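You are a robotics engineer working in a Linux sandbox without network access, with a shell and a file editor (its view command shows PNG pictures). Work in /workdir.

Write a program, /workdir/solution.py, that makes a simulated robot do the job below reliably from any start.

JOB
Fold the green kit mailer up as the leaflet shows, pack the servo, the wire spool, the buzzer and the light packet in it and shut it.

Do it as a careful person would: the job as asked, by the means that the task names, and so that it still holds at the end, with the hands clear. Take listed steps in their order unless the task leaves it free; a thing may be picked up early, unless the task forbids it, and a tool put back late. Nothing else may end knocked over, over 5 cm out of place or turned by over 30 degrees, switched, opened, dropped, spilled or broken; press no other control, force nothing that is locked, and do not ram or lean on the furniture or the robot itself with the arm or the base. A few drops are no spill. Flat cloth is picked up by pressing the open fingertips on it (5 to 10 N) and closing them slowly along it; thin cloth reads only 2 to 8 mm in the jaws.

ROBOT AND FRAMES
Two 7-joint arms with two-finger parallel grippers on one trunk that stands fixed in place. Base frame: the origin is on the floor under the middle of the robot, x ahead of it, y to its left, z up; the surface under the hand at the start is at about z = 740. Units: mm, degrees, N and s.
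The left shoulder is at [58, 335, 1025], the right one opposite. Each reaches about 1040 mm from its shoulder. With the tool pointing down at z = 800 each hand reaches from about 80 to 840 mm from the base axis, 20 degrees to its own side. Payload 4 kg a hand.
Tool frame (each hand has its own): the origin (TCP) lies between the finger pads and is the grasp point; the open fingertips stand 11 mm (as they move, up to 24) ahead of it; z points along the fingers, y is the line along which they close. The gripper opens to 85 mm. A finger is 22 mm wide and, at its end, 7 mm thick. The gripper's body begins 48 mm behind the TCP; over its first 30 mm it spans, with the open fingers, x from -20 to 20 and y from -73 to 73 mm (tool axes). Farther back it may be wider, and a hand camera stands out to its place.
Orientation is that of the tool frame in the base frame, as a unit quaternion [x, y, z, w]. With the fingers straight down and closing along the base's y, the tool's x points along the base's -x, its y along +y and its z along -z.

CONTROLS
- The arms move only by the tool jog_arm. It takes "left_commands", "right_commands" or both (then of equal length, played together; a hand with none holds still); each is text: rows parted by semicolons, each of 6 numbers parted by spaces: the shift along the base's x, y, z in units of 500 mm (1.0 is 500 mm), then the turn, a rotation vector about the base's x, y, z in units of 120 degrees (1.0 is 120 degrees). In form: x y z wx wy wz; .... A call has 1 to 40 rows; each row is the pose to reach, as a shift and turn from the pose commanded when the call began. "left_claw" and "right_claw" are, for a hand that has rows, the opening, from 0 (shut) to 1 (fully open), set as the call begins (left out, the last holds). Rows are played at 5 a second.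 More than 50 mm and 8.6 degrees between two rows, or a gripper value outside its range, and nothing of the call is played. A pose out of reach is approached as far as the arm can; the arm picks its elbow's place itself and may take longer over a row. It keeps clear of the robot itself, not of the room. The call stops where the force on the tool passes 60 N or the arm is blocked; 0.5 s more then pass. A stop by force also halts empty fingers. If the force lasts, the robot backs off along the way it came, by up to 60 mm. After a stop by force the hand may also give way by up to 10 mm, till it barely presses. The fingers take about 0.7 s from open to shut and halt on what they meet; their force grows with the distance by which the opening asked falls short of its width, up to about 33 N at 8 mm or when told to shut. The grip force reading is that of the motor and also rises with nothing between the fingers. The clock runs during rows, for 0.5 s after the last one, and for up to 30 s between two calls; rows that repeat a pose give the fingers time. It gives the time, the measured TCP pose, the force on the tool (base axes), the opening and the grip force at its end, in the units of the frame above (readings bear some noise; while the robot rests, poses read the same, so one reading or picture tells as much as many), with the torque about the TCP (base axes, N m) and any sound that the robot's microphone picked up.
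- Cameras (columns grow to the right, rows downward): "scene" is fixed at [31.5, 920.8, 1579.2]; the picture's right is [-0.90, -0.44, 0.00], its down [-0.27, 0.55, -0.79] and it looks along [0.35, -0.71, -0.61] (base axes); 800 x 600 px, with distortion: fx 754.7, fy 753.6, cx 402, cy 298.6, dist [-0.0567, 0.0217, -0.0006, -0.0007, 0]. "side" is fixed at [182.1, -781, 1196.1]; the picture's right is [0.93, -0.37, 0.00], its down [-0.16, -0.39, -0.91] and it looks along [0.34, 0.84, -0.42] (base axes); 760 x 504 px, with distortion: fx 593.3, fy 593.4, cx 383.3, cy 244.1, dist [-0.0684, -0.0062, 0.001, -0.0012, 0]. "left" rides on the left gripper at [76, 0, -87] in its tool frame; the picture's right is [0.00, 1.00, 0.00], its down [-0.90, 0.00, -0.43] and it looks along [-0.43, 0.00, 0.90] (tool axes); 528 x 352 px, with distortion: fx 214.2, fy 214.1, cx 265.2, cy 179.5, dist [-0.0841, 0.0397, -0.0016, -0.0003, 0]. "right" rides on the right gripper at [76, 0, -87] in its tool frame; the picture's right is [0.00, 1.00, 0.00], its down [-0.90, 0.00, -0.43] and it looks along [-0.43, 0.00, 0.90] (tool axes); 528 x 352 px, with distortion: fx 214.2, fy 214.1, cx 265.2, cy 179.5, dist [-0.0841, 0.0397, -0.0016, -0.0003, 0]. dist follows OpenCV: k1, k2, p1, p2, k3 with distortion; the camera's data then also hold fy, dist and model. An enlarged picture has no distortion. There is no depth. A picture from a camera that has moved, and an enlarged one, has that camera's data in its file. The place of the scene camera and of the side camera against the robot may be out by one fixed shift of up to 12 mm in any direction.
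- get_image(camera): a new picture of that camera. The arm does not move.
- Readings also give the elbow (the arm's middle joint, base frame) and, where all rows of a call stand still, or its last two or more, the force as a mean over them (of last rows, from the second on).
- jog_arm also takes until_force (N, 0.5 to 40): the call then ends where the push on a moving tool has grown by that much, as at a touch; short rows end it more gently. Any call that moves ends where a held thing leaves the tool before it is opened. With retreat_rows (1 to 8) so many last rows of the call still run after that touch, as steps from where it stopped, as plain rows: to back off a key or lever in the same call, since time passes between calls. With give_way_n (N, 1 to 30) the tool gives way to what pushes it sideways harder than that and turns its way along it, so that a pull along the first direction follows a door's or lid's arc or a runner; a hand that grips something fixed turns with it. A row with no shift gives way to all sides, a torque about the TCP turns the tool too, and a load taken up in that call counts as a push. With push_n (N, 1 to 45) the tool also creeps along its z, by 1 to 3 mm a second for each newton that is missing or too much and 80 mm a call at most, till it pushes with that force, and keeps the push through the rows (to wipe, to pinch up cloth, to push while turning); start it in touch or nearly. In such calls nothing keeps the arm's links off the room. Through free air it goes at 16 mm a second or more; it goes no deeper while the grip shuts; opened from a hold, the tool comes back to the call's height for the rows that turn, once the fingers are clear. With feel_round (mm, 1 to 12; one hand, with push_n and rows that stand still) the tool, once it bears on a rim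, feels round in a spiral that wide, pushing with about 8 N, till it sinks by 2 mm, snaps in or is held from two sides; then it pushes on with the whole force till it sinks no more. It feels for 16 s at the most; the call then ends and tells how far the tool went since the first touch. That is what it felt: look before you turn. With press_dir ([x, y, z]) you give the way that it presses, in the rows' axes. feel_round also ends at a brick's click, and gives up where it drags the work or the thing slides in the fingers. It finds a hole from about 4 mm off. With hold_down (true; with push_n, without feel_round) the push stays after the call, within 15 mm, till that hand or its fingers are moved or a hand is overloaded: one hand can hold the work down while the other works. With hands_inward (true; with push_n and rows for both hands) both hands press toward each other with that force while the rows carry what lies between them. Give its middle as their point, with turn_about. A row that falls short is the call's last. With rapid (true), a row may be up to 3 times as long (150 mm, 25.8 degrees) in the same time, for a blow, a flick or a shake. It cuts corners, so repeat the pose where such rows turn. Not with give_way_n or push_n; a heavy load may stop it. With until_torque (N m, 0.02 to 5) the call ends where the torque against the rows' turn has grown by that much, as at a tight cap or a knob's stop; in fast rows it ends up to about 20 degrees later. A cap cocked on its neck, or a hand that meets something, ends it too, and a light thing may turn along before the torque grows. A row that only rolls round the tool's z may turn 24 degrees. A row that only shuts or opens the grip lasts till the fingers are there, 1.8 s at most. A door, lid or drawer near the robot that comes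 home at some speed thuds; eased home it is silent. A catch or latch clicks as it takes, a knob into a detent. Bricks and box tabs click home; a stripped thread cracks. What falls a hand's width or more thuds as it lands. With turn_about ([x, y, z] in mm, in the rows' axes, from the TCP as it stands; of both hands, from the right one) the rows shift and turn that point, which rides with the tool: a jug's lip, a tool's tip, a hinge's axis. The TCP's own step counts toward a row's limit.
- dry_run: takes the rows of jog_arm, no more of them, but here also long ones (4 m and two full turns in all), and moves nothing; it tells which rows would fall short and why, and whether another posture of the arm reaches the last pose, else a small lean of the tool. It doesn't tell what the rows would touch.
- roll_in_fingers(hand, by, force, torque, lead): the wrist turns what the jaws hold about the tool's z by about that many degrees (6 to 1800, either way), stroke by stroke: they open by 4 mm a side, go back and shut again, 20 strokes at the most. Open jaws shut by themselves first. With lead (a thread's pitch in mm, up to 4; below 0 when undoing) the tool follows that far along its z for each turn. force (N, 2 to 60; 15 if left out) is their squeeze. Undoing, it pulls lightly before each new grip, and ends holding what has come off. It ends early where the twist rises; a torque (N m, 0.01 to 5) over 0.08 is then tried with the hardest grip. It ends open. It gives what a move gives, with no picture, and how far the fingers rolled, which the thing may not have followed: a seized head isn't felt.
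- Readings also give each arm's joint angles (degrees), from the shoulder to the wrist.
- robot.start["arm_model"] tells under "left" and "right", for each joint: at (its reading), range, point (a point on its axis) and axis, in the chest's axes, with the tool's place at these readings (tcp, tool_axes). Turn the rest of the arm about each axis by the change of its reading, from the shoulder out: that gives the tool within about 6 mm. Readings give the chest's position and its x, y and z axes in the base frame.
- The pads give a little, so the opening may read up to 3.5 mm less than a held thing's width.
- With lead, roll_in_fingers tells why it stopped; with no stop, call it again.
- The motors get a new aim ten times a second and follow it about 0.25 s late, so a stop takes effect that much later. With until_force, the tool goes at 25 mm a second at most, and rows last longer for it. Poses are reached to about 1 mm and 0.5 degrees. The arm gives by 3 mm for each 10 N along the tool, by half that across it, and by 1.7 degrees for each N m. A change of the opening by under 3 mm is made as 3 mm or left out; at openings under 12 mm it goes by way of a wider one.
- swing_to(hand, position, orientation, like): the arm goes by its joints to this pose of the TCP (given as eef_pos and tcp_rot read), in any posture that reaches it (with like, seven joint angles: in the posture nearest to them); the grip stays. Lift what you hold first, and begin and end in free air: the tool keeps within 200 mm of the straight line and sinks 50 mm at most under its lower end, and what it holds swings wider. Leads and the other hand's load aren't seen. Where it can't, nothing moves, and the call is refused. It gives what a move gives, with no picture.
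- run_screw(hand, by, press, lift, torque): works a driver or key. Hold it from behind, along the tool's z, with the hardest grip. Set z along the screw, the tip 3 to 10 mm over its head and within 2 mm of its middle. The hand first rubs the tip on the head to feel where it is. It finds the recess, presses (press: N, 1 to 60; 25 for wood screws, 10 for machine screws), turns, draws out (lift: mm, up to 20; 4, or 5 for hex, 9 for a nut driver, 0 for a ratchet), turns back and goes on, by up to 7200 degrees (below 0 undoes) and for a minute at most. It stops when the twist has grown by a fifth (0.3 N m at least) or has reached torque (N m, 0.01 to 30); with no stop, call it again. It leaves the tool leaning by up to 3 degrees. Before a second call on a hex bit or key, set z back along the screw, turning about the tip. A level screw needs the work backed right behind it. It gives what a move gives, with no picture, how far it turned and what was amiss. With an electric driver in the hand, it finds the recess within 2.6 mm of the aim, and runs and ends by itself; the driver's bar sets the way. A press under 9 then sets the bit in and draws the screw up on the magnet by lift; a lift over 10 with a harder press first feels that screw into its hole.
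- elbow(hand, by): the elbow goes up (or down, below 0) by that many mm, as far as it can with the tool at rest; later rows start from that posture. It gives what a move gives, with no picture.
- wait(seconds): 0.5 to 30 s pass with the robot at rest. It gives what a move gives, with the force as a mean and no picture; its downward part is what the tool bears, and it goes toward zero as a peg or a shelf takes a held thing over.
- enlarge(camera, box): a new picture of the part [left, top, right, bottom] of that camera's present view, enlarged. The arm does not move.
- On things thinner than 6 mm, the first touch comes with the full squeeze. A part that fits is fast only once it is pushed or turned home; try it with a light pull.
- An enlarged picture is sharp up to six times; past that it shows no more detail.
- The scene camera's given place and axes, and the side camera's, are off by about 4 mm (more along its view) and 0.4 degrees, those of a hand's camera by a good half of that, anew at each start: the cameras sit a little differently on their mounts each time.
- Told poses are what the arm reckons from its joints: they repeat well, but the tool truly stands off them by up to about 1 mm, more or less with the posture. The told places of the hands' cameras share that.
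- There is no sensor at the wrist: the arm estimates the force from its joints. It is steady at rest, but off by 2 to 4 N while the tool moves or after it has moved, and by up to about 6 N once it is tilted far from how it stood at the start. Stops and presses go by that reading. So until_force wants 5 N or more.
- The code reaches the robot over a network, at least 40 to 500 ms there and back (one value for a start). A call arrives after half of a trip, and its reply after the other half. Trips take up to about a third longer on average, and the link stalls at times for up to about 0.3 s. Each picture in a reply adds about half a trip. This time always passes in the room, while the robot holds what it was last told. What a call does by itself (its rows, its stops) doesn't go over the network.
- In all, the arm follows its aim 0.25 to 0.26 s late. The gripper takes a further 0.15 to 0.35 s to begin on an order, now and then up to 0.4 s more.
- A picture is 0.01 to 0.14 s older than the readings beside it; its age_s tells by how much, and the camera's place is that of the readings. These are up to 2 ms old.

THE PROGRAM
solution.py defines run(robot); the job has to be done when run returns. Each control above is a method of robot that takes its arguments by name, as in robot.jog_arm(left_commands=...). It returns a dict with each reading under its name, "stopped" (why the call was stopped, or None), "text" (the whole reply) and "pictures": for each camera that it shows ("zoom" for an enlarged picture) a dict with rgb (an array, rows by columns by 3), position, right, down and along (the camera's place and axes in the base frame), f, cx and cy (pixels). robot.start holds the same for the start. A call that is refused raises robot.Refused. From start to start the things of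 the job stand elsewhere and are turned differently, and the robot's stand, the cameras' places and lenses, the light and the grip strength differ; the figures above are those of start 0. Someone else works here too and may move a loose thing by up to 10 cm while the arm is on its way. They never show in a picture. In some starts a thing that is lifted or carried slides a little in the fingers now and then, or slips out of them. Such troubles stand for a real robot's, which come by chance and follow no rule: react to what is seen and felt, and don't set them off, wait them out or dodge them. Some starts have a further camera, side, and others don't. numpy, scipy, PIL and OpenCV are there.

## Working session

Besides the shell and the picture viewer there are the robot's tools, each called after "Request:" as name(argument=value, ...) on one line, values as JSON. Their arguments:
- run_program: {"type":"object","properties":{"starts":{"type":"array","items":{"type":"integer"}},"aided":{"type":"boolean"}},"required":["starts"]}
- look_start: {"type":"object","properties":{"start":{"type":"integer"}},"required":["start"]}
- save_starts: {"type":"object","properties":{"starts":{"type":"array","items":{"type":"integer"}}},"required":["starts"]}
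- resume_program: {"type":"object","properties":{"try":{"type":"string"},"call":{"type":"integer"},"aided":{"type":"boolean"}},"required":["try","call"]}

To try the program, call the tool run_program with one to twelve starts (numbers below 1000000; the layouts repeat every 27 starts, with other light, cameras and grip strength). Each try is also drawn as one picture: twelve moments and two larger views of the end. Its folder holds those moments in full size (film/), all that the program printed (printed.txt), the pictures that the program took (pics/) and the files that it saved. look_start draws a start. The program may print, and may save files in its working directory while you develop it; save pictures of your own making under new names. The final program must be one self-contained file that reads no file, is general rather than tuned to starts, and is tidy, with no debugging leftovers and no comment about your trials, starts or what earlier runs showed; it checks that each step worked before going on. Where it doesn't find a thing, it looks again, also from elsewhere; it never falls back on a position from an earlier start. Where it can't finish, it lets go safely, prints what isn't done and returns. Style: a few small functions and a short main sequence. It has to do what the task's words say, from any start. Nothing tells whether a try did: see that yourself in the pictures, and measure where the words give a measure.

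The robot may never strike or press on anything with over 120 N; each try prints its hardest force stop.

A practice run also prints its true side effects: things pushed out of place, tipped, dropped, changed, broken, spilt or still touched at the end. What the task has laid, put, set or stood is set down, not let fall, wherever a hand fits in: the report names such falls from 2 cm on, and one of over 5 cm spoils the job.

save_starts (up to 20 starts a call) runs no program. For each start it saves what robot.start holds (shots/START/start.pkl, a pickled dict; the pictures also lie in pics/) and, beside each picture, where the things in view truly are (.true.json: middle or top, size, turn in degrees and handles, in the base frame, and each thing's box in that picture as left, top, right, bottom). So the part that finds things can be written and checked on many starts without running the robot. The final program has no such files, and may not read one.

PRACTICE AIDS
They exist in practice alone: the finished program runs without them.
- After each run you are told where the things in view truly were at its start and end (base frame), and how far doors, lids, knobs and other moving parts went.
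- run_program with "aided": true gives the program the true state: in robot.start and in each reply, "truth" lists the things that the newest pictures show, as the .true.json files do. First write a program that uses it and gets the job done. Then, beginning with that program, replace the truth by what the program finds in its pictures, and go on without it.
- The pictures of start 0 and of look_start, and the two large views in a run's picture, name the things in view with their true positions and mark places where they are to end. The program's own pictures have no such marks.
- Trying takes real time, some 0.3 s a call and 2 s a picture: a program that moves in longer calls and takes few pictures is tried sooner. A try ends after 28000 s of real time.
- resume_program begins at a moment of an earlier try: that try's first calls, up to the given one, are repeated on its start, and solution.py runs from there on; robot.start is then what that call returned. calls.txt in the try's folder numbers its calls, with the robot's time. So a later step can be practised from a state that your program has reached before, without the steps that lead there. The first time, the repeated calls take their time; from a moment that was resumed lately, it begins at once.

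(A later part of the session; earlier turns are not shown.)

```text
truly, parts that move: green kit mailer right inner wall turns from 90 (shut) to 0 (open) degrees: 0 at the start, 0 to 109.7 on the way, 92.3 at the end; green kit mailer right wall top turns from 90 (shut) to 0 (open) degrees: 0 at the start, -0.3 to 90.1 on the way, 87.1 at the end; green kit mailer right front ear turns from 90 (shut) to 0 (open) degrees: -0 at the start, -53.3 to 144.3 on the way, 89.5 at the end; green kit mailer right outer wall turns from 90 (shut) to 0 (open) degrees: -0 at the start, -0.1 to 90.4 on the way, 89.6 at the end; green kit mailer left lid wing turns from 90 (shut) to 0 (open) degrees: 0 at the start, 0 to 158.9 on the way, 91.6 at the end; green kit mailer left back ear turns from 90 (shut) to 0 (open) degrees: 0 at the start, -69.8 to 145.1 on the way, 89.5 at the end; green kit mailer right back ear turns from 90 (shut) to 0 (open) degrees: 0 at the start, -69.8 to 143.6 on the way, 89.5 at the end; green kit mailer front wall turns from 90 (shut) to 0 (open) degrees: 0 at the start, 0 to 153.2 on the way, 89.2 at the end
Trouble: the buzzer slipped
Trouble: the buzzer slipped
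The mailer is folded, packed and shut.

start 29: the program ran to its end; ended at 868 s after 365 calls; force stops 0; side effects: none; picture: runs/050_start29/film.png
truly, at the start (base frame, mm): green kit mailer middle [413.0, 53.0, 741.0], turned -94.0 degrees; servo middle [568.0, 396.0, 749.0], turned -136.0 degrees; green kit mailer inside top [417.0, 52.0, 743.0], turned -94.0 degrees; wire spool middle [555.0, 276.0, 750.0], turned 125.0 degrees; buzzer middle [602.0, -167.0, 748.0], turned 133.0 degrees; light packet middle [415.0, -247.0, 749.0], turned -45.0 degrees; green kit mailer left inner wall middle [426.0, 251.0, 741.0], turned to 0.0 degrees (shut 90.0, open 0.0); green kit mailer left wall top middle [424.0, 217.0, 741.0], turned to 0.0 degrees (shut 90.0, open 0.0); green kit mailer left back ear middle [507.0, 167.0, 741.0], turned to 0.0 degrees (shut 90.0, open 0.0); green kit mailer left outer wall middle [421.0, 182.0, 741.0], turned to -0.0 degrees (shut 90.0, open 0.0); green kit mailer left lid wing middle [595.0, 152.0, 741.0], turned to 0.0 degrees (shut 90.0, open 0.0); green kit mailer left front ear middle [334.0, 178.0, 741.0], turned to -0.0 degrees (shut 90.0, open 0.0); green kit mailer right wall top middle [403.0, -112.0, 741.0], turned to 0.0 degrees (shut 90.0, open 0.0); green kit mailer right outer wall middle [405.0, -77.0, 741.0], turned to -0.0 degrees (shut 90.0, open 0.0); green kit mailer right inner wall middle [401.0, -146.0, 741.0], turned to 0.0 degrees (shut 90.0, open 0.0); green kit mailer right back ear middle [492.0, -72.0, 741.0], turned to 0.0 degrees (shut 90.0, open 0.0)
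truly, at the end (base frame, mm): green kit mailer middle [451.0, -7.0, 741.0], turned -90.0 degrees; servo middle [480.0, -41.0, 752.0], turned 91.0 degrees; green kit mailer inside top [455.0, -7.0, 743.0], turned -90.0 degrees; wire spool middle [478.0, 22.0, 753.0], turned 125.0 degrees; buzzer middle [427.0, 39.0, 751.0], turned 134.0 degrees; light packet middle [425.0, -29.0, 752.0], turned 89.0 degrees; green kit mailer right wall top middle [451.0, -103.0, 805.0], turned to 87.6 degrees (shut 90.0, open 0.0); green kit mailer left wall top middle [451.0, 88.0, 804.0], turned to 93.2 degrees (shut 90.0, open 0.0); green kit mailer right outer wall middle [451.0, -106.0, 773.0], turned to 89.6 degrees (shut 90.0, open 0.0); green kit mailer left outer wall middle [451.0, 91.0, 773.0], turned to 89.6 degrees (shut 90.0, open 0.0); green kit mailer right front ear middle [419.0, -103.0, 772.0], turned to 89.5 degrees (shut 90.0, open 0.0); green kit mailer right inner wall middle [451.0, -99.0, 774.0], turned to 91.8 degrees (shut 90.0, open 0.0); green kit mailer left front ear middle [419.0, 88.0, 772.0], turned to 89.5 degrees (shut 90.0, open 0.0); green kit mailer right lid wing middle [452.0, -94.0, 779.0], turned to 91.9 degrees (shut 90.0, open 0.0); green kit mailer right back ear middle [482.0, -102.0, 771.0], turned to 89.5 degrees (shut 90.0, open 0.0); green kit mailer left inner wall middle [451.0, 84.0, 773.0], turned to 86.2 degrees (shut 90.0, open 0.0)
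truly, parts that move: green kit mailer left inner wall turns from 90 (shut) to 0 (open) degrees: 0 at the start, 0 to 108.2 on the way, 86.2 at the end; green kit mailer left wall top turns from 90 (shut) to 0 (open) degrees: 0 at the start, -0.6 to 98.7 on the way, 93.2 at the end; green kit mailer left back ear turns from 90 (shut) to 0 (open) degrees: 0 at the start, -68.9 to 143.9 on the way, 89.5 at the end; green kit mailer left outer wall turns from 90 (shut) to 0 (open) degrees: -0 at the start, -0.1 to 90.4 on the way, 89.6 at the end; green kit mailer left lid wing turns from 90 (shut) to 0 (open) degrees: 0 at the start, 0 to 156.8 on the way, 90.8 at the end; green kit mailer left front ear turns from 90 (shut) to 0 (open) degrees: -0 at the start, -53.8 to 141.3 on the way, 89.5 at the end; green kit mailer right wall top turns from 90 (shut) to 0 (open) degrees: 0 at the start, -0.2 to 91.5 on the way, 87.6 at the end; green kit mailer right outer wall turns from 90 (shut) to 0 (open) degrees: -0 at the start, -0.1 to 90.4 on the way, 89.6 at the end
The mailer is folded, packed and shut.

start 31: the program ran to its end; ended at 849 s after 372 calls; force stops 0; side effects: none; picture: runs/050_start31/film.png
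truly, at the start (base frame, mm): green kit mailer middle [327.0, 8.0, 741.0], turned -84.0 degrees; servo middle [617.0, 330.0, 749.0], turned -37.0 degrees; green kit mailer inside top [331.0, 8.0, 743.0], turned -84.0 degrees; wire spool middle [484.0, 236.0, 750.0], turned -162.0 degrees; buzzer middle [580.0, -191.0, 748.0], turned -55.0 degrees; light packet middle [456.0, -225.0, 749.0], turned 168.0 degrees; green kit mailer right lid wing middle [513.0, -82.0, 741.0], turned to 0.0 degrees (shut 90.0, open 0.0); green kit mailer right back ear middle [426.0, -102.0, 741.0], turned to 0.0 degrees (shut 90.0, open 0.0); green kit mailer left lid wing middle [488.0, 137.0, 741.0], turned to 0.0 degrees (shut 90.0, open 0.0); green kit mailer right inner wall middle [349.0, -190.0, 741.0], turned to 0.0 degrees (shut 90.0, open 0.0); green kit mailer left back ear middle [400.0, 137.0, 741.0], turned to 0.0 degrees (shut 90.0, open 0.0); green kit mailer right wall top middle [345.0, -156.0, 741.0], turned to 0.0 degrees (shut 90.0, open 0.0); green kit mailer right outer wall middle [341.0, -121.0, 741.0], turned to -0.0 degrees (shut 90.0, open 0.0); green kit mailer left inner wall middle [305.0, 206.0, 741.0], turned to 0.0 degrees (shut 90.0, open 0.0); green kit mailer left wall top middle [309.0, 172.0, 741.0], turned to 0.0 degrees (shut 90.0, open 0.0); green kit mailer left outer wall middle [312.0, 137.0, 741.0], turned to -0.0 degrees (shut 90.0, open 0.0)
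truly, at the end (base frame, mm): green kit mailer middle [450.0, -7.0, 741.0], turned -90.0 degrees; servo middle [478.0, -42.0, 752.0], turned -91.0 degrees; green kit mailer inside top [454.0, -7.0, 743.0], turned -90.0 degrees; wire spool middle [479.0, 21.0, 753.0], turned -163.0 degrees; buzzer middle [427.0, 38.0, 751.0], turned -61.0 degrees; light packet middle [427.0, -30.0, 752.0], turned -91.0 degrees; green kit mailer right wall top middle [450.0, -103.0, 805.0], turned to 87.8 degrees (shut 90.0, open 0.0); green kit mailer left wall top middle [450.0, 88.0, 804.0], turned to 92.4 degrees (shut 90.0, open 0.0); green kit mailer right outer wall middle [450.0, -106.0, 773.0], turned to 89.6 degrees (shut 90.0, open 0.0); green kit mailer left outer wall middle [450.0, 91.0, 773.0], turned to 89.6 degrees (shut 90.0, open 0.0); green kit mailer left front ear middle [418.0, 88.0, 772.0], turned to 89.5 degrees (shut 90.0, open 0.0); green kit mailer right front ear middle [419.0, -103.0, 772.0], turned to 89.5 degrees (shut 90.0, open 0.0); green kit mailer right inner wall middle [450.0, -99.0, 774.0], turned to 91.5 degrees (shut 90.0, open 0.0); green kit mailer left inner wall middle [450.0, 84.0, 773.0], turned to 87.0 degrees (shut 90.0, open 0.0); green kit mailer right lid wing middle [451.0, -93.0, 779.0], turned to 92.2 degrees (shut 90.0, open 0.0); green kit mailer left lid wing middle [451.0, 79.0, 779.0], turned to 91.7 degrees (shut 90.0, open 0.0)
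truly, parts that move: green kit mailer right lid wing turns from 90 (shut) to 0 (open) degrees: 0 at the start, -0.1 to 159.8 on the way, 92.2 at the end; green kit mailer right back ear turns from 90 (shut) to 0 (open) degrees: 0 at the start, -70.5 to 143 on the way, 89.5 at the end; green kit mailer left lid wing turns from 90 (shut) to 0 (open) degrees: 0 at the start, 0 to 158.5 on the way, 91.7 at the end; green kit mailer right inner wall turns from 90 (shut) to 0 (open) degrees: 0 at the start, 0 to 110.5 on the way, 91.5 at the end; green kit mailer left back ear turns from 90 (shut) to 0 (open) degrees: 0 at the start, -70.5 to 145.6 on the way, 89.5 at the end; green kit mailer right wall top turns from 90 (shut) to 0 (open) degrees: 0 at the start, -0.3 to 91.4 on the way, 87.8 at the end; green kit mailer right outer wall turns from 90 (shut) to 0 (open) degrees: -0 at the start, -0.1 to 90.4 on the way, 89.6 at the end; green kit mailer left inner wall turns from 90 (shut) to 0 (open) degrees: 0 at the start, 0 to 107.1 on the way, 87 at the end
The mailer is folded, packed and shut.

start 32: the program ran to its end; ended at 982 s after 371 calls; force stops 0; side effects: none; picture: runs/050_start32/film.png
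truly, at the start (base frame, mm): green kit mailer middle [406.0, 92.0, 741.0], turned -73.0 degrees; servo middle [579.0, 380.0, 749.0], turned -178.0 degrees; green kit mailer inside top [409.0, 93.0, 743.0], turned -73.0 degrees; wire spool middle [644.0, 305.0, 750.0], turned 148.0 degrees; buzzer middle [618.0, -76.0, 748.0], turned 148.0 degrees; light packet middle [495.0, -228.0, 749.0], turned -58.0 degrees; green kit mailer right inner wall middle [463.0, -98.0, 741.0], turned to 0.0 degrees (shut 90.0, open 0.0); green kit mailer right wall top middle [454.0, -66.0, 741.0], turned to 0.0 degrees (shut 90.0, open 0.0); green kit mailer right back ear middle [523.0, 2.0, 741.0], turned to 0.0 degrees (shut 90.0, open 0.0); green kit mailer right outer wall middle [443.0, -32.0, 741.0], turned to -0.0 degrees (shut 90.0, open 0.0); green kit mailer left lid wing middle [541.0, 248.0, 741.0], turned to 0.0 degrees (shut 90.0, open 0.0); green kit mailer right lid wing middle [605.0, 37.0, 741.0], turned to 0.0 degrees (shut 90.0, open 0.0); green kit mailer right front ear middle [358.0, -48.0, 741.0], turned to -0.0 degrees (shut 90.0, open 0.0); green kit mailer left back ear middle [454.0, 232.0, 741.0], turned to 0.0 degrees (shut 90.0, open 0.0); green kit mailer left inner wall middle [348.0, 283.0, 741.0], turned to 0.0 degrees (shut 90.0, open 0.0); green kit mailer left wall top middle [358.0, 250.0, 741.0], turned to 0.0 degrees (shut 90.0, open 0.0)
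truly, at the end (base frame, mm): green kit mailer middle [451.0, -6.0, 742.0], turned -89.0 degrees; servo middle [482.0, -43.0, 752.0], turned 94.0 degrees; green kit mailer inside top [455.0, -6.0, 743.0], turned -89.0 degrees; wire spool middle [479.0, 20.0, 753.0], turned 148.0 degrees; buzzer middle [428.0, 39.0, 751.0], turned 152.0 degrees; light packet middle [427.0, -29.0, 752.0], turned 90.0 degrees; green kit mailer left wall top middle [450.0, 89.0, 804.0], turned to 94.9 degrees (shut 90.0, open 0.0); green kit mailer right wall top middle [452.0, -101.0, 805.0], turned to 85.5 degrees (shut 90.0, open 0.0); green kit mailer left outer wall middle [450.0, 92.0, 773.0], turned to 89.6 degrees (shut 90.0, open 0.0); green kit mailer right outer wall middle [452.0, -105.0, 773.0], turned to 89.6 degrees (shut 90.0, open 0.0); green kit mailer left front ear middle [418.0, 88.0, 772.0], turned to 89.5 degrees (shut 90.0, open 0.0); green kit mailer left inner wall middle [450.0, 86.0, 773.0], turned to 85.4 degrees (shut 90.0, open 0.0); green kit mailer left lid wing middle [451.0, 79.0, 779.0], turned to 94.0 degrees (shut 90.0, open 0.0); green kit mailer left back ear middle [481.0, 89.0, 771.0], turned to 89.5 degrees (shut 90.0, open 0.0); green kit mailer right front ear middle [420.0, -102.0, 772.0], turned to 89.5 degrees (shut 90.0, open 0.0); green kit mailer right inner wall middle [452.0, -98.0, 774.0], turned to 93.9 degrees (shut 90.0, open 0.0)
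truly, parts that move: green kit mailer right inner wall turns from 90 (shut) to 0 (open) degrees: 0 at the start, 0 to 110 on the way, 93.9 at the end; green kit mailer right wall top turns from 90 (shut) to 0 (open) degrees: 0 at the start, -0.2 to 91.7 on the way, 85.5 at the end; green kit mailer right back ear turns from 90 (shut) to 0 (open) degrees: 0 at the start, -68.9 to 143.3 on the way, 89.5 at the end; green kit mailer right outer wall turns from 90 (shut) to 0 (open) degrees: -0 at the start, -0.1 to 90.4 on the way, 89.6 at the end; green kit mailer left lid wing turns from 90 (shut) to 0 (open) degrees: 0 at the start, 0 to 160.6 on the way, 94 at the end; green kit mailer right lid wing turns from 90 (shut) to 0 (open) degrees: 0 at the start, 0 to 159.2 on the way, 91.8 at the end; green kit mailer right front ear turns from 90 (shut) to 0 (open) degrees: -0 at the start, -49.6 to 146.1 on the way, 89.5 at the end; green kit mailer left back ear turns from 90 (shut) to 0 (open) degrees: 0 at the start, -68.9 to 147.2 on the way, 89.5 at the end
Trouble: the servo slipped
The mailer is folded, packed and shut.

start 35: the program ran to its end; ended at 906 s after 393 calls; force stops 0; side effects: none; picture: runs/050_start35/film.png
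truly, at the start (base frame, mm): green kit mailer middle [405.0, -1.0, 741.0], turned -67.0 degrees; servo middle [439.0, 254.0, 749.0], turned -139.0 degrees; green kit mailer inside top [409.0, 1.0, 743.0], turned -67.0 degrees; wire spool middle [591.0, 284.0, 750.0], turned -120.0 degrees; buzzer middle [670.0, -339.0, 748.0], turned -160.0 degrees; light packet middle [618.0, -182.0, 749.0], turned -6.0 degrees; green kit mailer right outer wall middle [456.0, -121.0, 741.0], turned to -0.0 degrees (shut 90.0, open 0.0); green kit mailer right wall top middle [470.0, -153.0, 741.0], turned to 0.0 degrees (shut 90.0, open 0.0); green kit mailer right inner wall middle [483.0, -184.0, 741.0], turned to 0.0 degrees (shut 90.0, open 0.0); green kit mailer right front ear middle [372.0, -145.0, 741.0], turned to -0.0 degrees (shut 90.0, open 0.0); green kit mailer left back ear middle [438.0, 143.0, 741.0], turned to 0.0 degrees (shut 90.0, open 0.0); green kit mailer right back ear middle [532.0, -77.0, 741.0], turned to 0.0 degrees (shut 90.0, open 0.0); green kit mailer left wall top middle [340.0, 151.0, 741.0], turned to 0.0 degrees (shut 90.0, open 0.0); green kit mailer left outer wall middle [354.0, 119.0, 741.0], turned to -0.0 degrees (shut 90.0, open 0.0); green kit mailer left lid wing middle [523.0, 169.0, 741.0], turned to 0.0 degrees (shut 90.0, open 0.0); green kit mailer left inner wall middle [327.0, 182.0, 741.0], turned to 0.0 degrees (shut 90.0, open 0.0)
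truly, at the end (base frame, mm): green kit mailer middle [445.0, -8.0, 741.0], turned -92.0 degrees; servo middle [471.0, -42.0, 752.0], turned 85.0 degrees; green kit mailer inside top [449.0, -8.0, 743.0], turned -92.0 degrees; wire spool middle [473.0, 21.0, 753.0], turned -120.0 degrees; buzzer middle [422.0, 39.0, 751.0], turned -156.0 degrees; light packet middle [418.0, -30.0, 752.0], turned 88.0 degrees; green kit mailer left wall top middle [447.0, 88.0, 804.0], turned to 94.2 degrees (shut 90.0, open 0.0); green kit mailer right wall top middle [442.0, -103.0, 805.0], turned to 85.1 degrees (shut 90.0, open 0.0); green kit mailer left outer wall middle [447.0, 91.0, 773.0], turned to 89.6 degrees (shut 90.0, open 0.0); green kit mailer right outer wall middle [442.0, -106.0, 773.0], turned to 89.6 degrees (shut 90.0, open 0.0); green kit mailer left front ear middle [415.0, 88.0, 772.0], turned to 89.5 degrees (shut 90.0, open 0.0); green kit mailer left inner wall middle [447.0, 84.0, 773.0], turned to 85.2 degrees (shut 90.0, open 0.0); green kit mailer left lid wing middle [448.0, 79.0, 779.0], turned to 91.4 degrees (shut 90.0, open 0.0); green kit mailer right inner wall middle [442.0, -99.0, 774.0], turned to 94.2 degrees (shut 90.0, open 0.0); green kit mailer right back ear middle [473.0, -103.0, 771.0], turned to 89.5 degrees (shut 90.0, open 0.0); green kit mailer right lid wing middle [443.0, -94.0, 779.0], turned to 91.7 degrees (shut 90.0, open 0.0)
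truly, parts that move: green kit mailer right outer wall turns from 90 (shut) to 0 (open) degrees: -0 at the start, -0.1 to 90.4 on the way, 89.6 at the end; green kit mailer right wall top turns from 90 (shut) to 0 (open) degrees: 0 at the start, -0.2 to 85.8 on the way, 85.1 at the end; green kit mailer right inner wall turns from 90 (shut) to 0 (open) degrees: 0 at the start, 0 to 109.6 on the way, 94.2 at the end; green kit mailer right front ear turns from 90 (shut) to 0 (open) degrees: -0 at the start, -51.5 to 142.8 on the way, 89.5 at the end; green kit mailer left back ear turns from 90 (shut) to 0 (open) degrees: 0 at the start, -69.6 to 142.9 on the way, 89.5 at the end; green kit mailer right back ear turns from 90 (shut) to 0 (open) degrees: 0 at the start, -69.6 to 140.8 on the way, 89.5 at the end; green kit mailer left wall top turns from 90 (shut) to 0 (open) degrees: 0 at the start, -0.5 to 98.5 on the way, 94.2 at the end; green kit mailer left outer wall turns from 90 (shut) to 0 (open) degrees: -0 at the start, -0.1 to 90.4 on the way, 89.6 at the end
Trouble: the servo slipped
The mailer is folded, packed and shut.

start 39: the program ran to its end; ended at 918 s after 365 calls; force stops 0; side effects: none; picture: runs/050_start39/film.png
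truly, at the start (base frame, mm): green kit mailer middle [398.0, 58.0, 741.0], turned -102.0 degrees; servo middle [615.0, 233.0, 749.0], turned 99.0 degrees; green kit mailer inside top [402.0, 57.0, 743.0], turned -102.0 degrees; wire spool middle [707.0, 226.0, 750.0], turned -161.0 degrees; buzzer middle [545.0, -271.0, 748.0], turned -15.0 degrees; light packet middle [434.0, -435.0, 749.0], turned 167.0 degrees; green kit mailer left back ear middle [508.0, 157.0, 741.0], turned to 0.0 degrees (shut 90.0, open 0.0); green kit mailer left wall top middle [434.0, 219.0, 741.0], turned to 0.0 degrees (shut 90.0, open 0.0); green kit mailer left outer wall middle [426.0, 185.0, 741.0], turned to -0.0 degrees (shut 90.0, open 0.0); green kit mailer left inner wall middle [441.0, 253.0, 741.0], turned to 0.0 degrees (shut 90.0, open 0.0); green kit mailer left lid wing middle [592.0, 128.0, 741.0], turned to 0.0 degrees (shut 90.0, open 0.0); green kit mailer back wall middle [484.0, 39.0, 741.0], turned to -0.0 degrees (shut 90.0, open 0.0); green kit mailer left front ear middle [339.0, 194.0, 741.0], turned to -0.0 degrees (shut 90.0, open 0.0); green kit mailer lid middle [568.0, 21.0, 741.0], turned to -0.0 degrees (shut 90.0, open 0.0); green kit mailer right lid wing middle [545.0, -87.0, 741.0], turned to 0.0 degrees (shut 90.0, open 0.0); green kit mailer right back ear middle [457.0, -78.0, 741.0], turned to 0.0 degrees (shut 90.0, open 0.0)
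truly, at the end (base frame, mm): green kit mailer middle [460.0, -5.0, 741.0], turned -88.0 degrees; servo middle [491.0, -39.0, 752.0], turned 93.0 degrees; green kit mailer inside top [464.0, -5.0, 743.0], turned -88.0 degrees; wire spool middle [487.0, 24.0, 753.0], turned -161.0 degrees; buzzer middle [436.0, 41.0, 751.0], turned -15.0 degrees; light packet middle [438.0, -28.0, 752.0], turned -89.0 degrees; green kit mailer left wall top middle [458.0, 90.0, 804.0], turned to 92.8 degrees (shut 90.0, open 0.0); green kit mailer right wall top middle [463.0, -100.0, 805.0], turned to 88.4 degrees (shut 90.0, open 0.0); green kit mailer left outer wall middle [457.0, 94.0, 773.0], turned to 89.6 degrees (shut 90.0, open 0.0); green kit mailer right outer wall middle [463.0, -103.0, 773.0], turned to 89.6 degrees (shut 90.0, open 0.0); green kit mailer right front ear middle [431.0, -101.0, 772.0], turned to 89.5 degrees (shut 90.0, open 0.0); green kit mailer left front ear middle [426.0, 89.0, 772.0], turned to 89.5 degrees (shut 90.0, open 0.0); green kit mailer left lid wing middle [459.0, 82.0, 779.0], turned to 89.3 degrees (shut 90.0, open 0.0); green kit mailer right inner wall middle [463.0, -96.0, 774.0], turned to 90.9 degrees (shut 90.0, open 0.0); green kit mailer left inner wall middle [458.0, 86.0, 773.0], turned to 86.6 degrees (shut 90.0, open 0.0); green kit mailer right lid wing middle [464.0, -91.0, 779.0], turned to 91.6 degrees (shut 90.0, open 0.0)
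truly, parts that move: green kit mailer left back ear turns from 90 (shut) to 0 (open) degrees: 0 at the start, -63.2 to 143.6 on the way, 89.5 at the end; green kit mailer left wall top turns from 90 (shut) to 0 (open) degrees: 0 at the start, -0.6 to 98.6 on the way, 92.8 at the end; green kit mailer left outer wall turns from 90 (shut) to 0 (open) degrees: -0 at the start, -0.1 to 90.4 on the way, 89.6 at the end; green kit mailer left inner wall turns from 90 (shut) to 0 (open) degrees: 0 at the start, 0 to 111.1 on the way, 86.6 at the end; green kit mailer left lid wing turns from 90 (shut) to 0 (open) degrees: 0 at the start, 0 to 155.8 on the way, 89.3 at the end; green kit mailer back wall turns from 90 (shut) to 0 (open) degrees: -0 at the start, -0 to 158.1 on the way, 91.1 at the end; green kit mailer left front ear turns from 90 (shut) to 0 (open) degrees: -0 at the start, -57.7 to 144.7 on the way, 89.5 at the end; green kit mailer lid turns from 90 (shut) to 0 (open) degrees: -0 at the start, -13.4 to 91.3 on the way, 91.3 at the end
Trouble: the fingers missed the buzzer
The mailer is folded, packed and shut.

start 41: the program ran to its end; ended at 938 s after 365 calls; force stops 0; side effects: none; picture: runs/050_start41/film.png
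truly, at the start (base frame, mm): green kit mailer middle [409.0, -39.0, 741.0], turned -70.0 degrees; servo middle [549.0, 329.0, 749.0], turned 139.0 degrees; green kit mailer inside top [412.0, -38.0, 743.0], turned -70.0 degrees; wire spool middle [484.0, 199.0, 750.0], turned 64.0 degrees; buzzer middle [595.0, -292.0, 748.0], turned -168.0 degrees; light packet middle [345.0, -289.0, 749.0], turned 68.0 degrees; green kit mailer left lid wing middle [534.0, 125.0, 741.0], turned to 0.0 degrees (shut 90.0, open 0.0); green kit mailer right inner wall middle [478.0, -226.0, 741.0], turned to 0.0 degrees (shut 90.0, open 0.0); green kit mailer right wall top middle [466.0, -194.0, 741.0], turned to 0.0 degrees (shut 90.0, open 0.0); green kit mailer left back ear middle [448.0, 103.0, 741.0], turned to 0.0 degrees (shut 90.0, open 0.0); green kit mailer right outer wall middle [454.0, -161.0, 741.0], turned to -0.0 degrees (shut 90.0, open 0.0); green kit mailer right front ear middle [369.0, -182.0, 741.0], turned to -0.0 degrees (shut 90.0, open 0.0); green kit mailer right back ear middle [532.0, -122.0, 741.0], turned to 0.0 degrees (shut 90.0, open 0.0); green kit mailer left wall top middle [352.0, 115.0, 741.0], turned to 0.0 degrees (shut 90.0, open 0.0); green kit mailer lid middle [572.0, 21.0, 741.0], turned to -0.0 degrees (shut 90.0, open 0.0); green kit mailer left inner wall middle [340.0, 148.0, 741.0], turned to 0.0 degrees (shut 90.0, open 0.0)
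truly, at the end (base frame, mm): green kit mailer middle [455.0, -8.0, 741.0], turned -89.0 degrees; servo middle [485.0, -40.0, 752.0], turned 91.0 degrees; green kit mailer inside top [459.0, -8.0, 743.0], turned -89.0 degrees; wire spool middle [481.0, 23.0, 753.0], turned 64.0 degrees; buzzer middle [432.0, 38.0, 751.0], turned -170.0 degrees; light packet middle [431.0, -30.0, 752.0], turned 91.0 degrees; green kit mailer left wall top middle [453.0, 87.0, 804.0], turned to 93.8 degrees (shut 90.0, open 0.0); green kit mailer right wall top middle [457.0, -103.0, 805.0], turned to 88.8 degrees (shut 90.0, open 0.0); green kit mailer left outer wall middle [453.0, 91.0, 773.0], turned to 89.6 degrees (shut 90.0, open 0.0); green kit mailer right outer wall middle [457.0, -106.0, 773.0], turned to 89.6 degrees (shut 90.0, open 0.0); green kit mailer left front ear middle [421.0, 87.0, 772.0], turned to 89.5 degrees (shut 90.0, open 0.0); green kit mailer right front ear middle [425.0, -104.0, 772.0], turned to 89.5 degrees (shut 90.0, open 0.0); green kit mailer left inner wall middle [453.0, 83.0, 773.0], turned to 85.6 degrees (shut 90.0, open 0.0); green kit mailer left lid wing middle [454.0, 79.0, 779.0], turned to 91.3 degrees (shut 90.0, open 0.0); green kit mailer right inner wall middle [457.0, -99.0, 774.0], turned to 90.6 degrees (shut 90.0, open 0.0); green kit mailer right lid wing middle [457.0, -94.0, 779.0], turned to 91.9 degrees (shut 90.0, open 0.0)
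truly, parts that move: green kit mailer left lid wing turns from 90 (shut) to 0 (open) degrees: 0 at the start, 0 to 157 on the way, 91.3 at the end; green kit mailer right inner wall turns from 90 (shut) to 0 (open) degrees: 0 at the start, 0 to 110.7 on the way, 90.6 at the end; green kit mailer right wall top turns from 90 (shut) to 0 (open) degrees: 0 at the start, -0.2 to 91.2 on the way, 88.8 at the end; green kit mailer left back ear turns from 90 (shut) to 0 (open) degrees: 0 at the start, -72.1 to 144.2 on the way, 89.5 at the end; green kit mailer right outer wall turns from 90 (shut) to 0 (open) degrees: -0 at the start, -0.1 to 90.4 on the way, 89.6 at the end; green kit mailer right front ear turns from 90 (shut) to 0 (open) degrees: -0 at the start, -50.3 to 143.1 on the way, 89.5 at the end; green kit mailer right back ear turns from 90 (shut) to 0 (open) degrees: 0 at the start, -72.1 to 145.8 on the way, 89.5 at the end; green kit mailer left wall top turns from 90 (shut) to 0 (open) degrees: 0 at the start, -0.6 to 99.4 on the way, 93.8 at the end
The mailer is folded, packed and shut.

start 44: the program ran to its end; ended at 825 s after 366 calls; force stops 0; side effects: none; picture: runs/050_start44/film.png
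truly, at the start (base frame, mm): green kit mailer middle [352.0, -18.0, 741.0], turned -106.0 degrees; servo middle [504.0, 345.0, 749.0], turned 13.0 degrees; green kit mailer inside top [356.0, -19.0, 743.0], turned -106.0 degrees; wire spool middle [349.0, 268.0, 750.0], turned 29.0 degrees; buzzer middle [576.0, -229.0, 748.0], turned -65.0 degrees; light packet middle [383.0, -336.0, 749.0], turned -97.0 degrees; green kit mailer right lid wing middle [489.0, -173.0, 741.0], turned to 0.0 degrees (shut 90.0, open 0.0); green kit mailer left inner wall middle [408.0, 173.0, 741.0], turned to 0.0 degrees (shut 90.0, open 0.0); green kit mailer lid middle [520.0, -67.0, 741.0], turned to -0.0 degrees (shut 90.0, open 0.0); green kit mailer right back ear middle [402.0, -158.0, 741.0], turned to 0.0 degrees (shut 90.0, open 0.0); green kit mailer tuck flap middle [599.0, -90.0, 741.0], turned to -0.0 degrees (shut 90.0, open 0.0); green kit mailer left wall top middle [398.0, 140.0, 741.0], turned to 0.0 degrees (shut 90.0, open 0.0); green kit mailer left back ear middle [469.0, 73.0, 741.0], turned to 0.0 degrees (shut 90.0, open 0.0); green kit mailer left outer wall middle [388.0, 107.0, 741.0], turned to -0.0 degrees (shut 90.0, open 0.0); green kit mailer back wall middle [437.0, -43.0, 741.0], turned to -0.0 degrees (shut 90.0, open 0.0); green kit mailer left lid wing middle [551.0, 39.0, 741.0], turned to 0.0 degrees (shut 90.0, open 0.0)
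truly, at the end (base frame, mm): green kit mailer middle [456.0, -7.0, 741.0], turned -89.0 degrees; servo middle [481.0, -40.0, 752.0], turned -88.0 degrees; green kit mailer inside top [460.0, -7.0, 743.0], turned -89.0 degrees; wire spool middle [483.0, 22.0, 753.0], turned 28.0 degrees; buzzer middle [432.0, 39.0, 751.0], turned -63.0 degrees; light packet middle [432.0, -30.0, 752.0], turned -89.0 degrees; green kit mailer right wall top middle [458.0, -103.0, 805.0], turned to 83.8 degrees (shut 90.0, open 0.0); green kit mailer left wall top middle [454.0, 88.0, 804.0], turned to 93.7 degrees (shut 90.0, open 0.0); green kit mailer right outer wall middle [459.0, -106.0, 773.0], turned to 89.6 degrees (shut 90.0, open 0.0); green kit mailer left outer wall middle [454.0, 91.0, 773.0], turned to 89.6 degrees (shut 90.0, open 0.0); green kit mailer right front ear middle [427.0, -103.0, 772.0], turned to 89.5 degrees (shut 90.0, open 0.0); green kit mailer right inner wall middle [458.0, -99.0, 774.0], turned to 95.5 degrees (shut 90.0, open 0.0); green kit mailer left front ear middle [422.0, 87.0, 772.0], turned to 89.5 degrees (shut 90.0, open 0.0); green kit mailer right lid wing middle [459.0, -93.0, 779.0], turned to 92.6 degrees (shut 90.0, open 0.0); green kit mailer left inner wall middle [454.0, 84.0, 773.0], turned to 85.6 degrees (shut 90.0, open 0.0); green kit mailer left lid wing middle [455.0, 79.0, 779.0], turned to 92.4 degrees (shut 90.0, open 0.0)
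truly, parts that move: green kit mailer right lid wing turns from 90 (shut) to 0 (open) degrees: 0 at the start, -0.3 to 159.9 on the way, 92.6 at the end; green kit mailer left inner wall turns from 90 (shut) to 0 (open) degrees: 0 at the start, 0 to 99.8 on the way, 85.6 at the end; green kit mailer lid turns from 90 (shut) to 0 (open) degrees: -0 at the start, -13.8 to 91.2 on the way, 91.2 at the end; green kit mailer right back ear turns from 90 (shut) to 0 (open) degrees: 0 at the start, -71.5 to 142.8 on the way, 89.5 at the end; green kit mailer tuck flap turns from 90 (shut) to 0 (open) degrees: -0 at the start, -1.4 to 110.7 on the way, 88.4 at the end; green kit mailer left wall top turns from 90 (shut) to 0 (open) degrees: 0 at the start, -0.6 to 99.1 on the way, 93.7 at the end; green kit mailer left back ear turns from 90 (shut) to 0 (open) degrees: 0 at the start, -71.5 to 144.6 on the way, 89.5 at the end; green kit mailer left outer wall turns from 90 (shut) to 0 (open) degrees: -0 at the start, -0.1 to 90.4 on the way, 89.6 at the end
Trouble: the fingers missed the servo
The mailer is folded, packed and shut.

start 45: the program ran to its end; ended at 867 s after 340 calls; force stops 0; side effects: none; picture: runs/050_start45/film.png
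truly, at the start (base frame, mm): green kit mailer middle [370.0, 1.0, 741.0], turned -117.0 degrees; servo middle [420.0, 344.0, 749.0], turned 56.0 degrees; green kit mailer inside top [374.0, -1.0, 743.0], turned -117.0 degrees; wire spool middle [602.0, 359.0, 750.0], turned -164.0 degrees; buzzer middle [611.0, -355.0, 748.0], turned 66.0 degrees; light packet middle [497.0, -268.0, 749.0], turned 146.0 degrees; green kit mailer left inner wall middle [461.0, 178.0, 741.0], turned to 0.0 degrees (shut 90.0, open 0.0); green kit mailer left wall top middle [445.0, 148.0, 741.0], turned to 0.0 degrees (shut 90.0, open 0.0); green kit mailer left outer wall middle [429.0, 117.0, 741.0], turned to -0.0 degrees (shut 90.0, open 0.0); green kit mailer right back ear middle [393.0, -145.0, 741.0], turned to 0.0 degrees (shut 90.0, open 0.0); green kit mailer right lid wing middle [476.0, -177.0, 741.0], turned to 0.0 degrees (shut 90.0, open 0.0); green kit mailer left front ear middle [348.0, 147.0, 741.0], turned to -0.0 degrees (shut 90.0, open 0.0); green kit mailer back wall middle [449.0, -39.0, 741.0], turned to -0.0 degrees (shut 90.0, open 0.0); green kit mailer left back ear middle [502.0, 68.0, 741.0], turned to 0.0 degrees (shut 90.0, open 0.0); green kit mailer lid middle [526.0, -78.0, 741.0], turned to -0.0 degrees (shut 90.0, open 0.0); green kit mailer right outer wall middle [311.0, -115.0, 741.0], turned to -0.0 degrees (shut 90.0, open 0.0)
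truly, at the end (base frame, mm): green kit mailer middle [453.0, -4.0, 741.0], turned -90.0 degrees; servo middle [480.0, -39.0, 752.0], turned -88.0 degrees; green kit mailer inside top [457.0, -4.0, 743.0], turned -90.0 degrees; wire spool middle [480.0, 25.0, 753.0], turned -164.0 degrees; buzzer middle [431.0, 43.0, 751.0], turned 64.0 degrees; light packet middle [429.0, -26.0, 752.0], turned -91.0 degrees; green kit mailer right wall top middle [453.0, -99.0, 804.0], turned to 91.8 degrees (shut 90.0, open 0.0); green kit mailer left wall top middle [453.0, 91.0, 804.0], turned to 93.7 degrees (shut 90.0, open 0.0); green kit mailer right outer wall middle [453.0, -102.0, 773.0], turned to 89.6 degrees (shut 90.0, open 0.0); green kit mailer left outer wall middle [453.0, 95.0, 773.0], turned to 89.6 degrees (shut 90.0, open 0.0); green kit mailer right front ear middle [421.0, -99.0, 772.0], turned to 89.5 degrees (shut 90.0, open 0.0); green kit mailer right inner wall middle [453.0, -95.0, 773.0], turned to 87.6 degrees (shut 90.0, open 0.0); green kit mailer right lid wing middle [454.0, -90.0, 779.0], turned to 92.9 degrees (shut 90.0, open 0.0); green kit mailer left front ear middle [421.0, 91.0, 772.0], turned to 89.5 degrees (shut 90.0, open 0.0); green kit mailer right back ear middle [484.0, -99.0, 771.0], turned to 89.5 degrees (shut 90.0, open 0.0); green kit mailer left lid wing middle [454.0, 83.0, 779.0], turned to 90.6 degrees (shut 90.0, open 0.0)
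truly, parts that move: green kit mailer left inner wall turns from 90 (shut) to 0 (open) degrees: 0 at the start, 0 to 107.8 on the way, 85.6 at the end; green kit mailer left wall top turns from 90 (shut) to 0 (open) degrees: 0 at the start, -0.6 to 98.8 on the way, 93.7 at the end; green kit mailer left outer wall turns from 90 (shut) to 0 (open) degrees: -0 at the start, -0.1 to 90.4 on the way, 89.6 at the end; green kit mailer right back ear turns from 90 (shut) to 0 (open) degrees: 0 at the start, -67.4 to 142.5 on the way, 89.5 at the end; green kit mailer right lid wing turns from 90 (shut) to 0 (open) degrees: 0 at the start, -1 to 161 on the way, 92.9 at the end; green kit mailer left front ear turns from 90 (shut) to 0 (open) degrees: -0 at the start, -53.2 to 145 on the way, 89.5 at the end; green kit mailer back wall turns from 90 (shut) to 0 (open) degrees: -0 at the start, -0 to 159.1 on the way, 91.1 at the end; green kit mailer left back ear turns from 90 (shut) to 0 (open) degrees: 0 at the start, -67.4 to 146 on the way, 89.5 at the end
Trouble: the light packet slipped
The mailer is folded, packed and shut.

start 38: the program ran to its end; ended at 897 s after 346 calls; force stops 0; side effects: none; picture: runs/050_start38/film.png
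truly, at the start (base frame, mm): green kit mailer middle [489.0, 33.0, 741.0], turned -101.0 degrees; servo middle [632.0, 261.0, 749.0], turned -104.0 degrees; green kit mailer inside top [493.0, 33.0, 743.0], turned -101.0 degrees; wire spool middle [445.0, 339.0, 750.0], turned -16.0 degrees; buzzer middle [656.0, -347.0, 748.0], turned -4.0 degrees; light packet middle [583.0, -242.0, 749.0], turned -9.0 degrees; green kit mailer left wall top middle [520.0, 195.0, 741.0], turned to 0.0 degrees (shut 90.0, open 0.0); green kit mailer left inner wall middle [526.0, 229.0, 741.0], turned to 0.0 degrees (shut 90.0, open 0.0); green kit mailer left outer wall middle [513.0, 161.0, 741.0], turned to -0.0 degrees (shut 90.0, open 0.0); green kit mailer left front ear middle [426.0, 167.0, 741.0], turned to -0.0 degrees (shut 90.0, open 0.0); green kit mailer left back ear middle [597.0, 135.0, 741.0], turned to 0.0 degrees (shut 90.0, open 0.0); green kit mailer front wall middle [403.0, 50.0, 741.0], turned to 0.0 degrees (shut 90.0, open 0.0); green kit mailer back wall middle [576.0, 17.0, 741.0], turned to -0.0 degrees (shut 90.0, open 0.0); green kit mailer left lid wing middle [682.0, 110.0, 741.0], turned to 0.0 degrees (shut 90.0, open 0.0); green kit mailer right inner wall middle [453.0, -162.0, 741.0], turned to 0.0 degrees (shut 90.0, open 0.0); green kit mailer right wall top middle [459.0, -129.0, 741.0], turned to 0.0 degrees (shut 90.0, open 0.0)
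truly, at the end (base frame, mm): green kit mailer middle [448.0, -6.0, 741.0], turned -91.0 degrees; servo middle [472.0, -40.0, 752.0], turned -94.0 degrees; green kit mailer inside top [451.0, -6.0, 743.0], turned -91.0 degrees; wire spool middle [475.0, 24.0, 753.0], turned -17.0 degrees; buzzer middle [427.0, 40.0, 751.0], turned -5.0 degrees; light packet middle [422.0, -28.0, 752.0], turned 88.0 degrees; green kit mailer right wall top middle [445.0, -101.0, 805.0], turned to 87.4 degrees (shut 90.0, open 0.0); green kit mailer left wall top middle [450.0, 89.0, 804.0], turned to 93.3 degrees (shut 90.0, open 0.0); green kit mailer right outer wall middle [445.0, -105.0, 773.0], turned to 89.6 degrees (shut 90.0, open 0.0); green kit mailer left outer wall middle [450.0, 92.0, 773.0], turned to 89.6 degrees (shut 90.0, open 0.0); green kit mailer left front ear middle [418.0, 90.0, 772.0], turned to 89.5 degrees (shut 90.0, open 0.0); green kit mailer right inner wall middle [445.0, -97.0, 774.0], turned to 92.0 degrees (shut 90.0, open 0.0); green kit mailer right front ear middle [413.0, -100.0, 772.0], turned to 89.5 degrees (shut 90.0, open 0.0); green kit mailer left inner wall middle [450.0, 85.0, 773.0], turned to 86.1 degrees (shut 90.0, open 0.0); green kit mailer left lid wing middle [451.0, 80.0, 779.0], turned to 91.4 degrees (shut 90.0, open 0.0); green kit mailer right lid wing middle [446.0, -92.0, 779.0], turned to 92.3 degrees (shut 90.0, open 0.0)
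truly, parts that move: green kit mailer left wall top turns from 90 (shut) to 0 (open) degrees: 0 at the start, -0.6 to 99 on the way, 93.3 at the end; green kit mailer left inner wall turns from 90 (shut) to 0 (open) degrees: 0 at the start, 0 to 107.6 on the way, 86.1 at the end; green kit mailer left outer wall turns from 90 (shut) to 0 (open) degrees: -0 at the start, -0.1 to 90.4 on the way, 89.6 at the end; green kit mailer left front ear turns from 90 (shut) to 0 (open) degrees: -0 at the start, -52.2 to 143.8 on the way, 89.5 at the end; green kit mailer left back ear turns from 90 (shut) to 0 (open) degrees: 0 at the start, -70.5 to 145.2 on the way, 89.5 at the end; green kit mailer front wall turns from 90 (shut) to 0 (open) degrees: 0 at the start, -0.1 to 152.9 on the way, 89.2 at the end; green kit mailer back wall turns from 90 (shut) to 0 (open) degrees: -0 at the start, -0 to 160 on the way, 91.1 at the end; green kit mailer left lid wing turns from 90 (shut) to 0 (open) degrees: 0 at the start, 0 to 157 on the way, 91.4 at the end
The mailer is folded, packed and shut.
```

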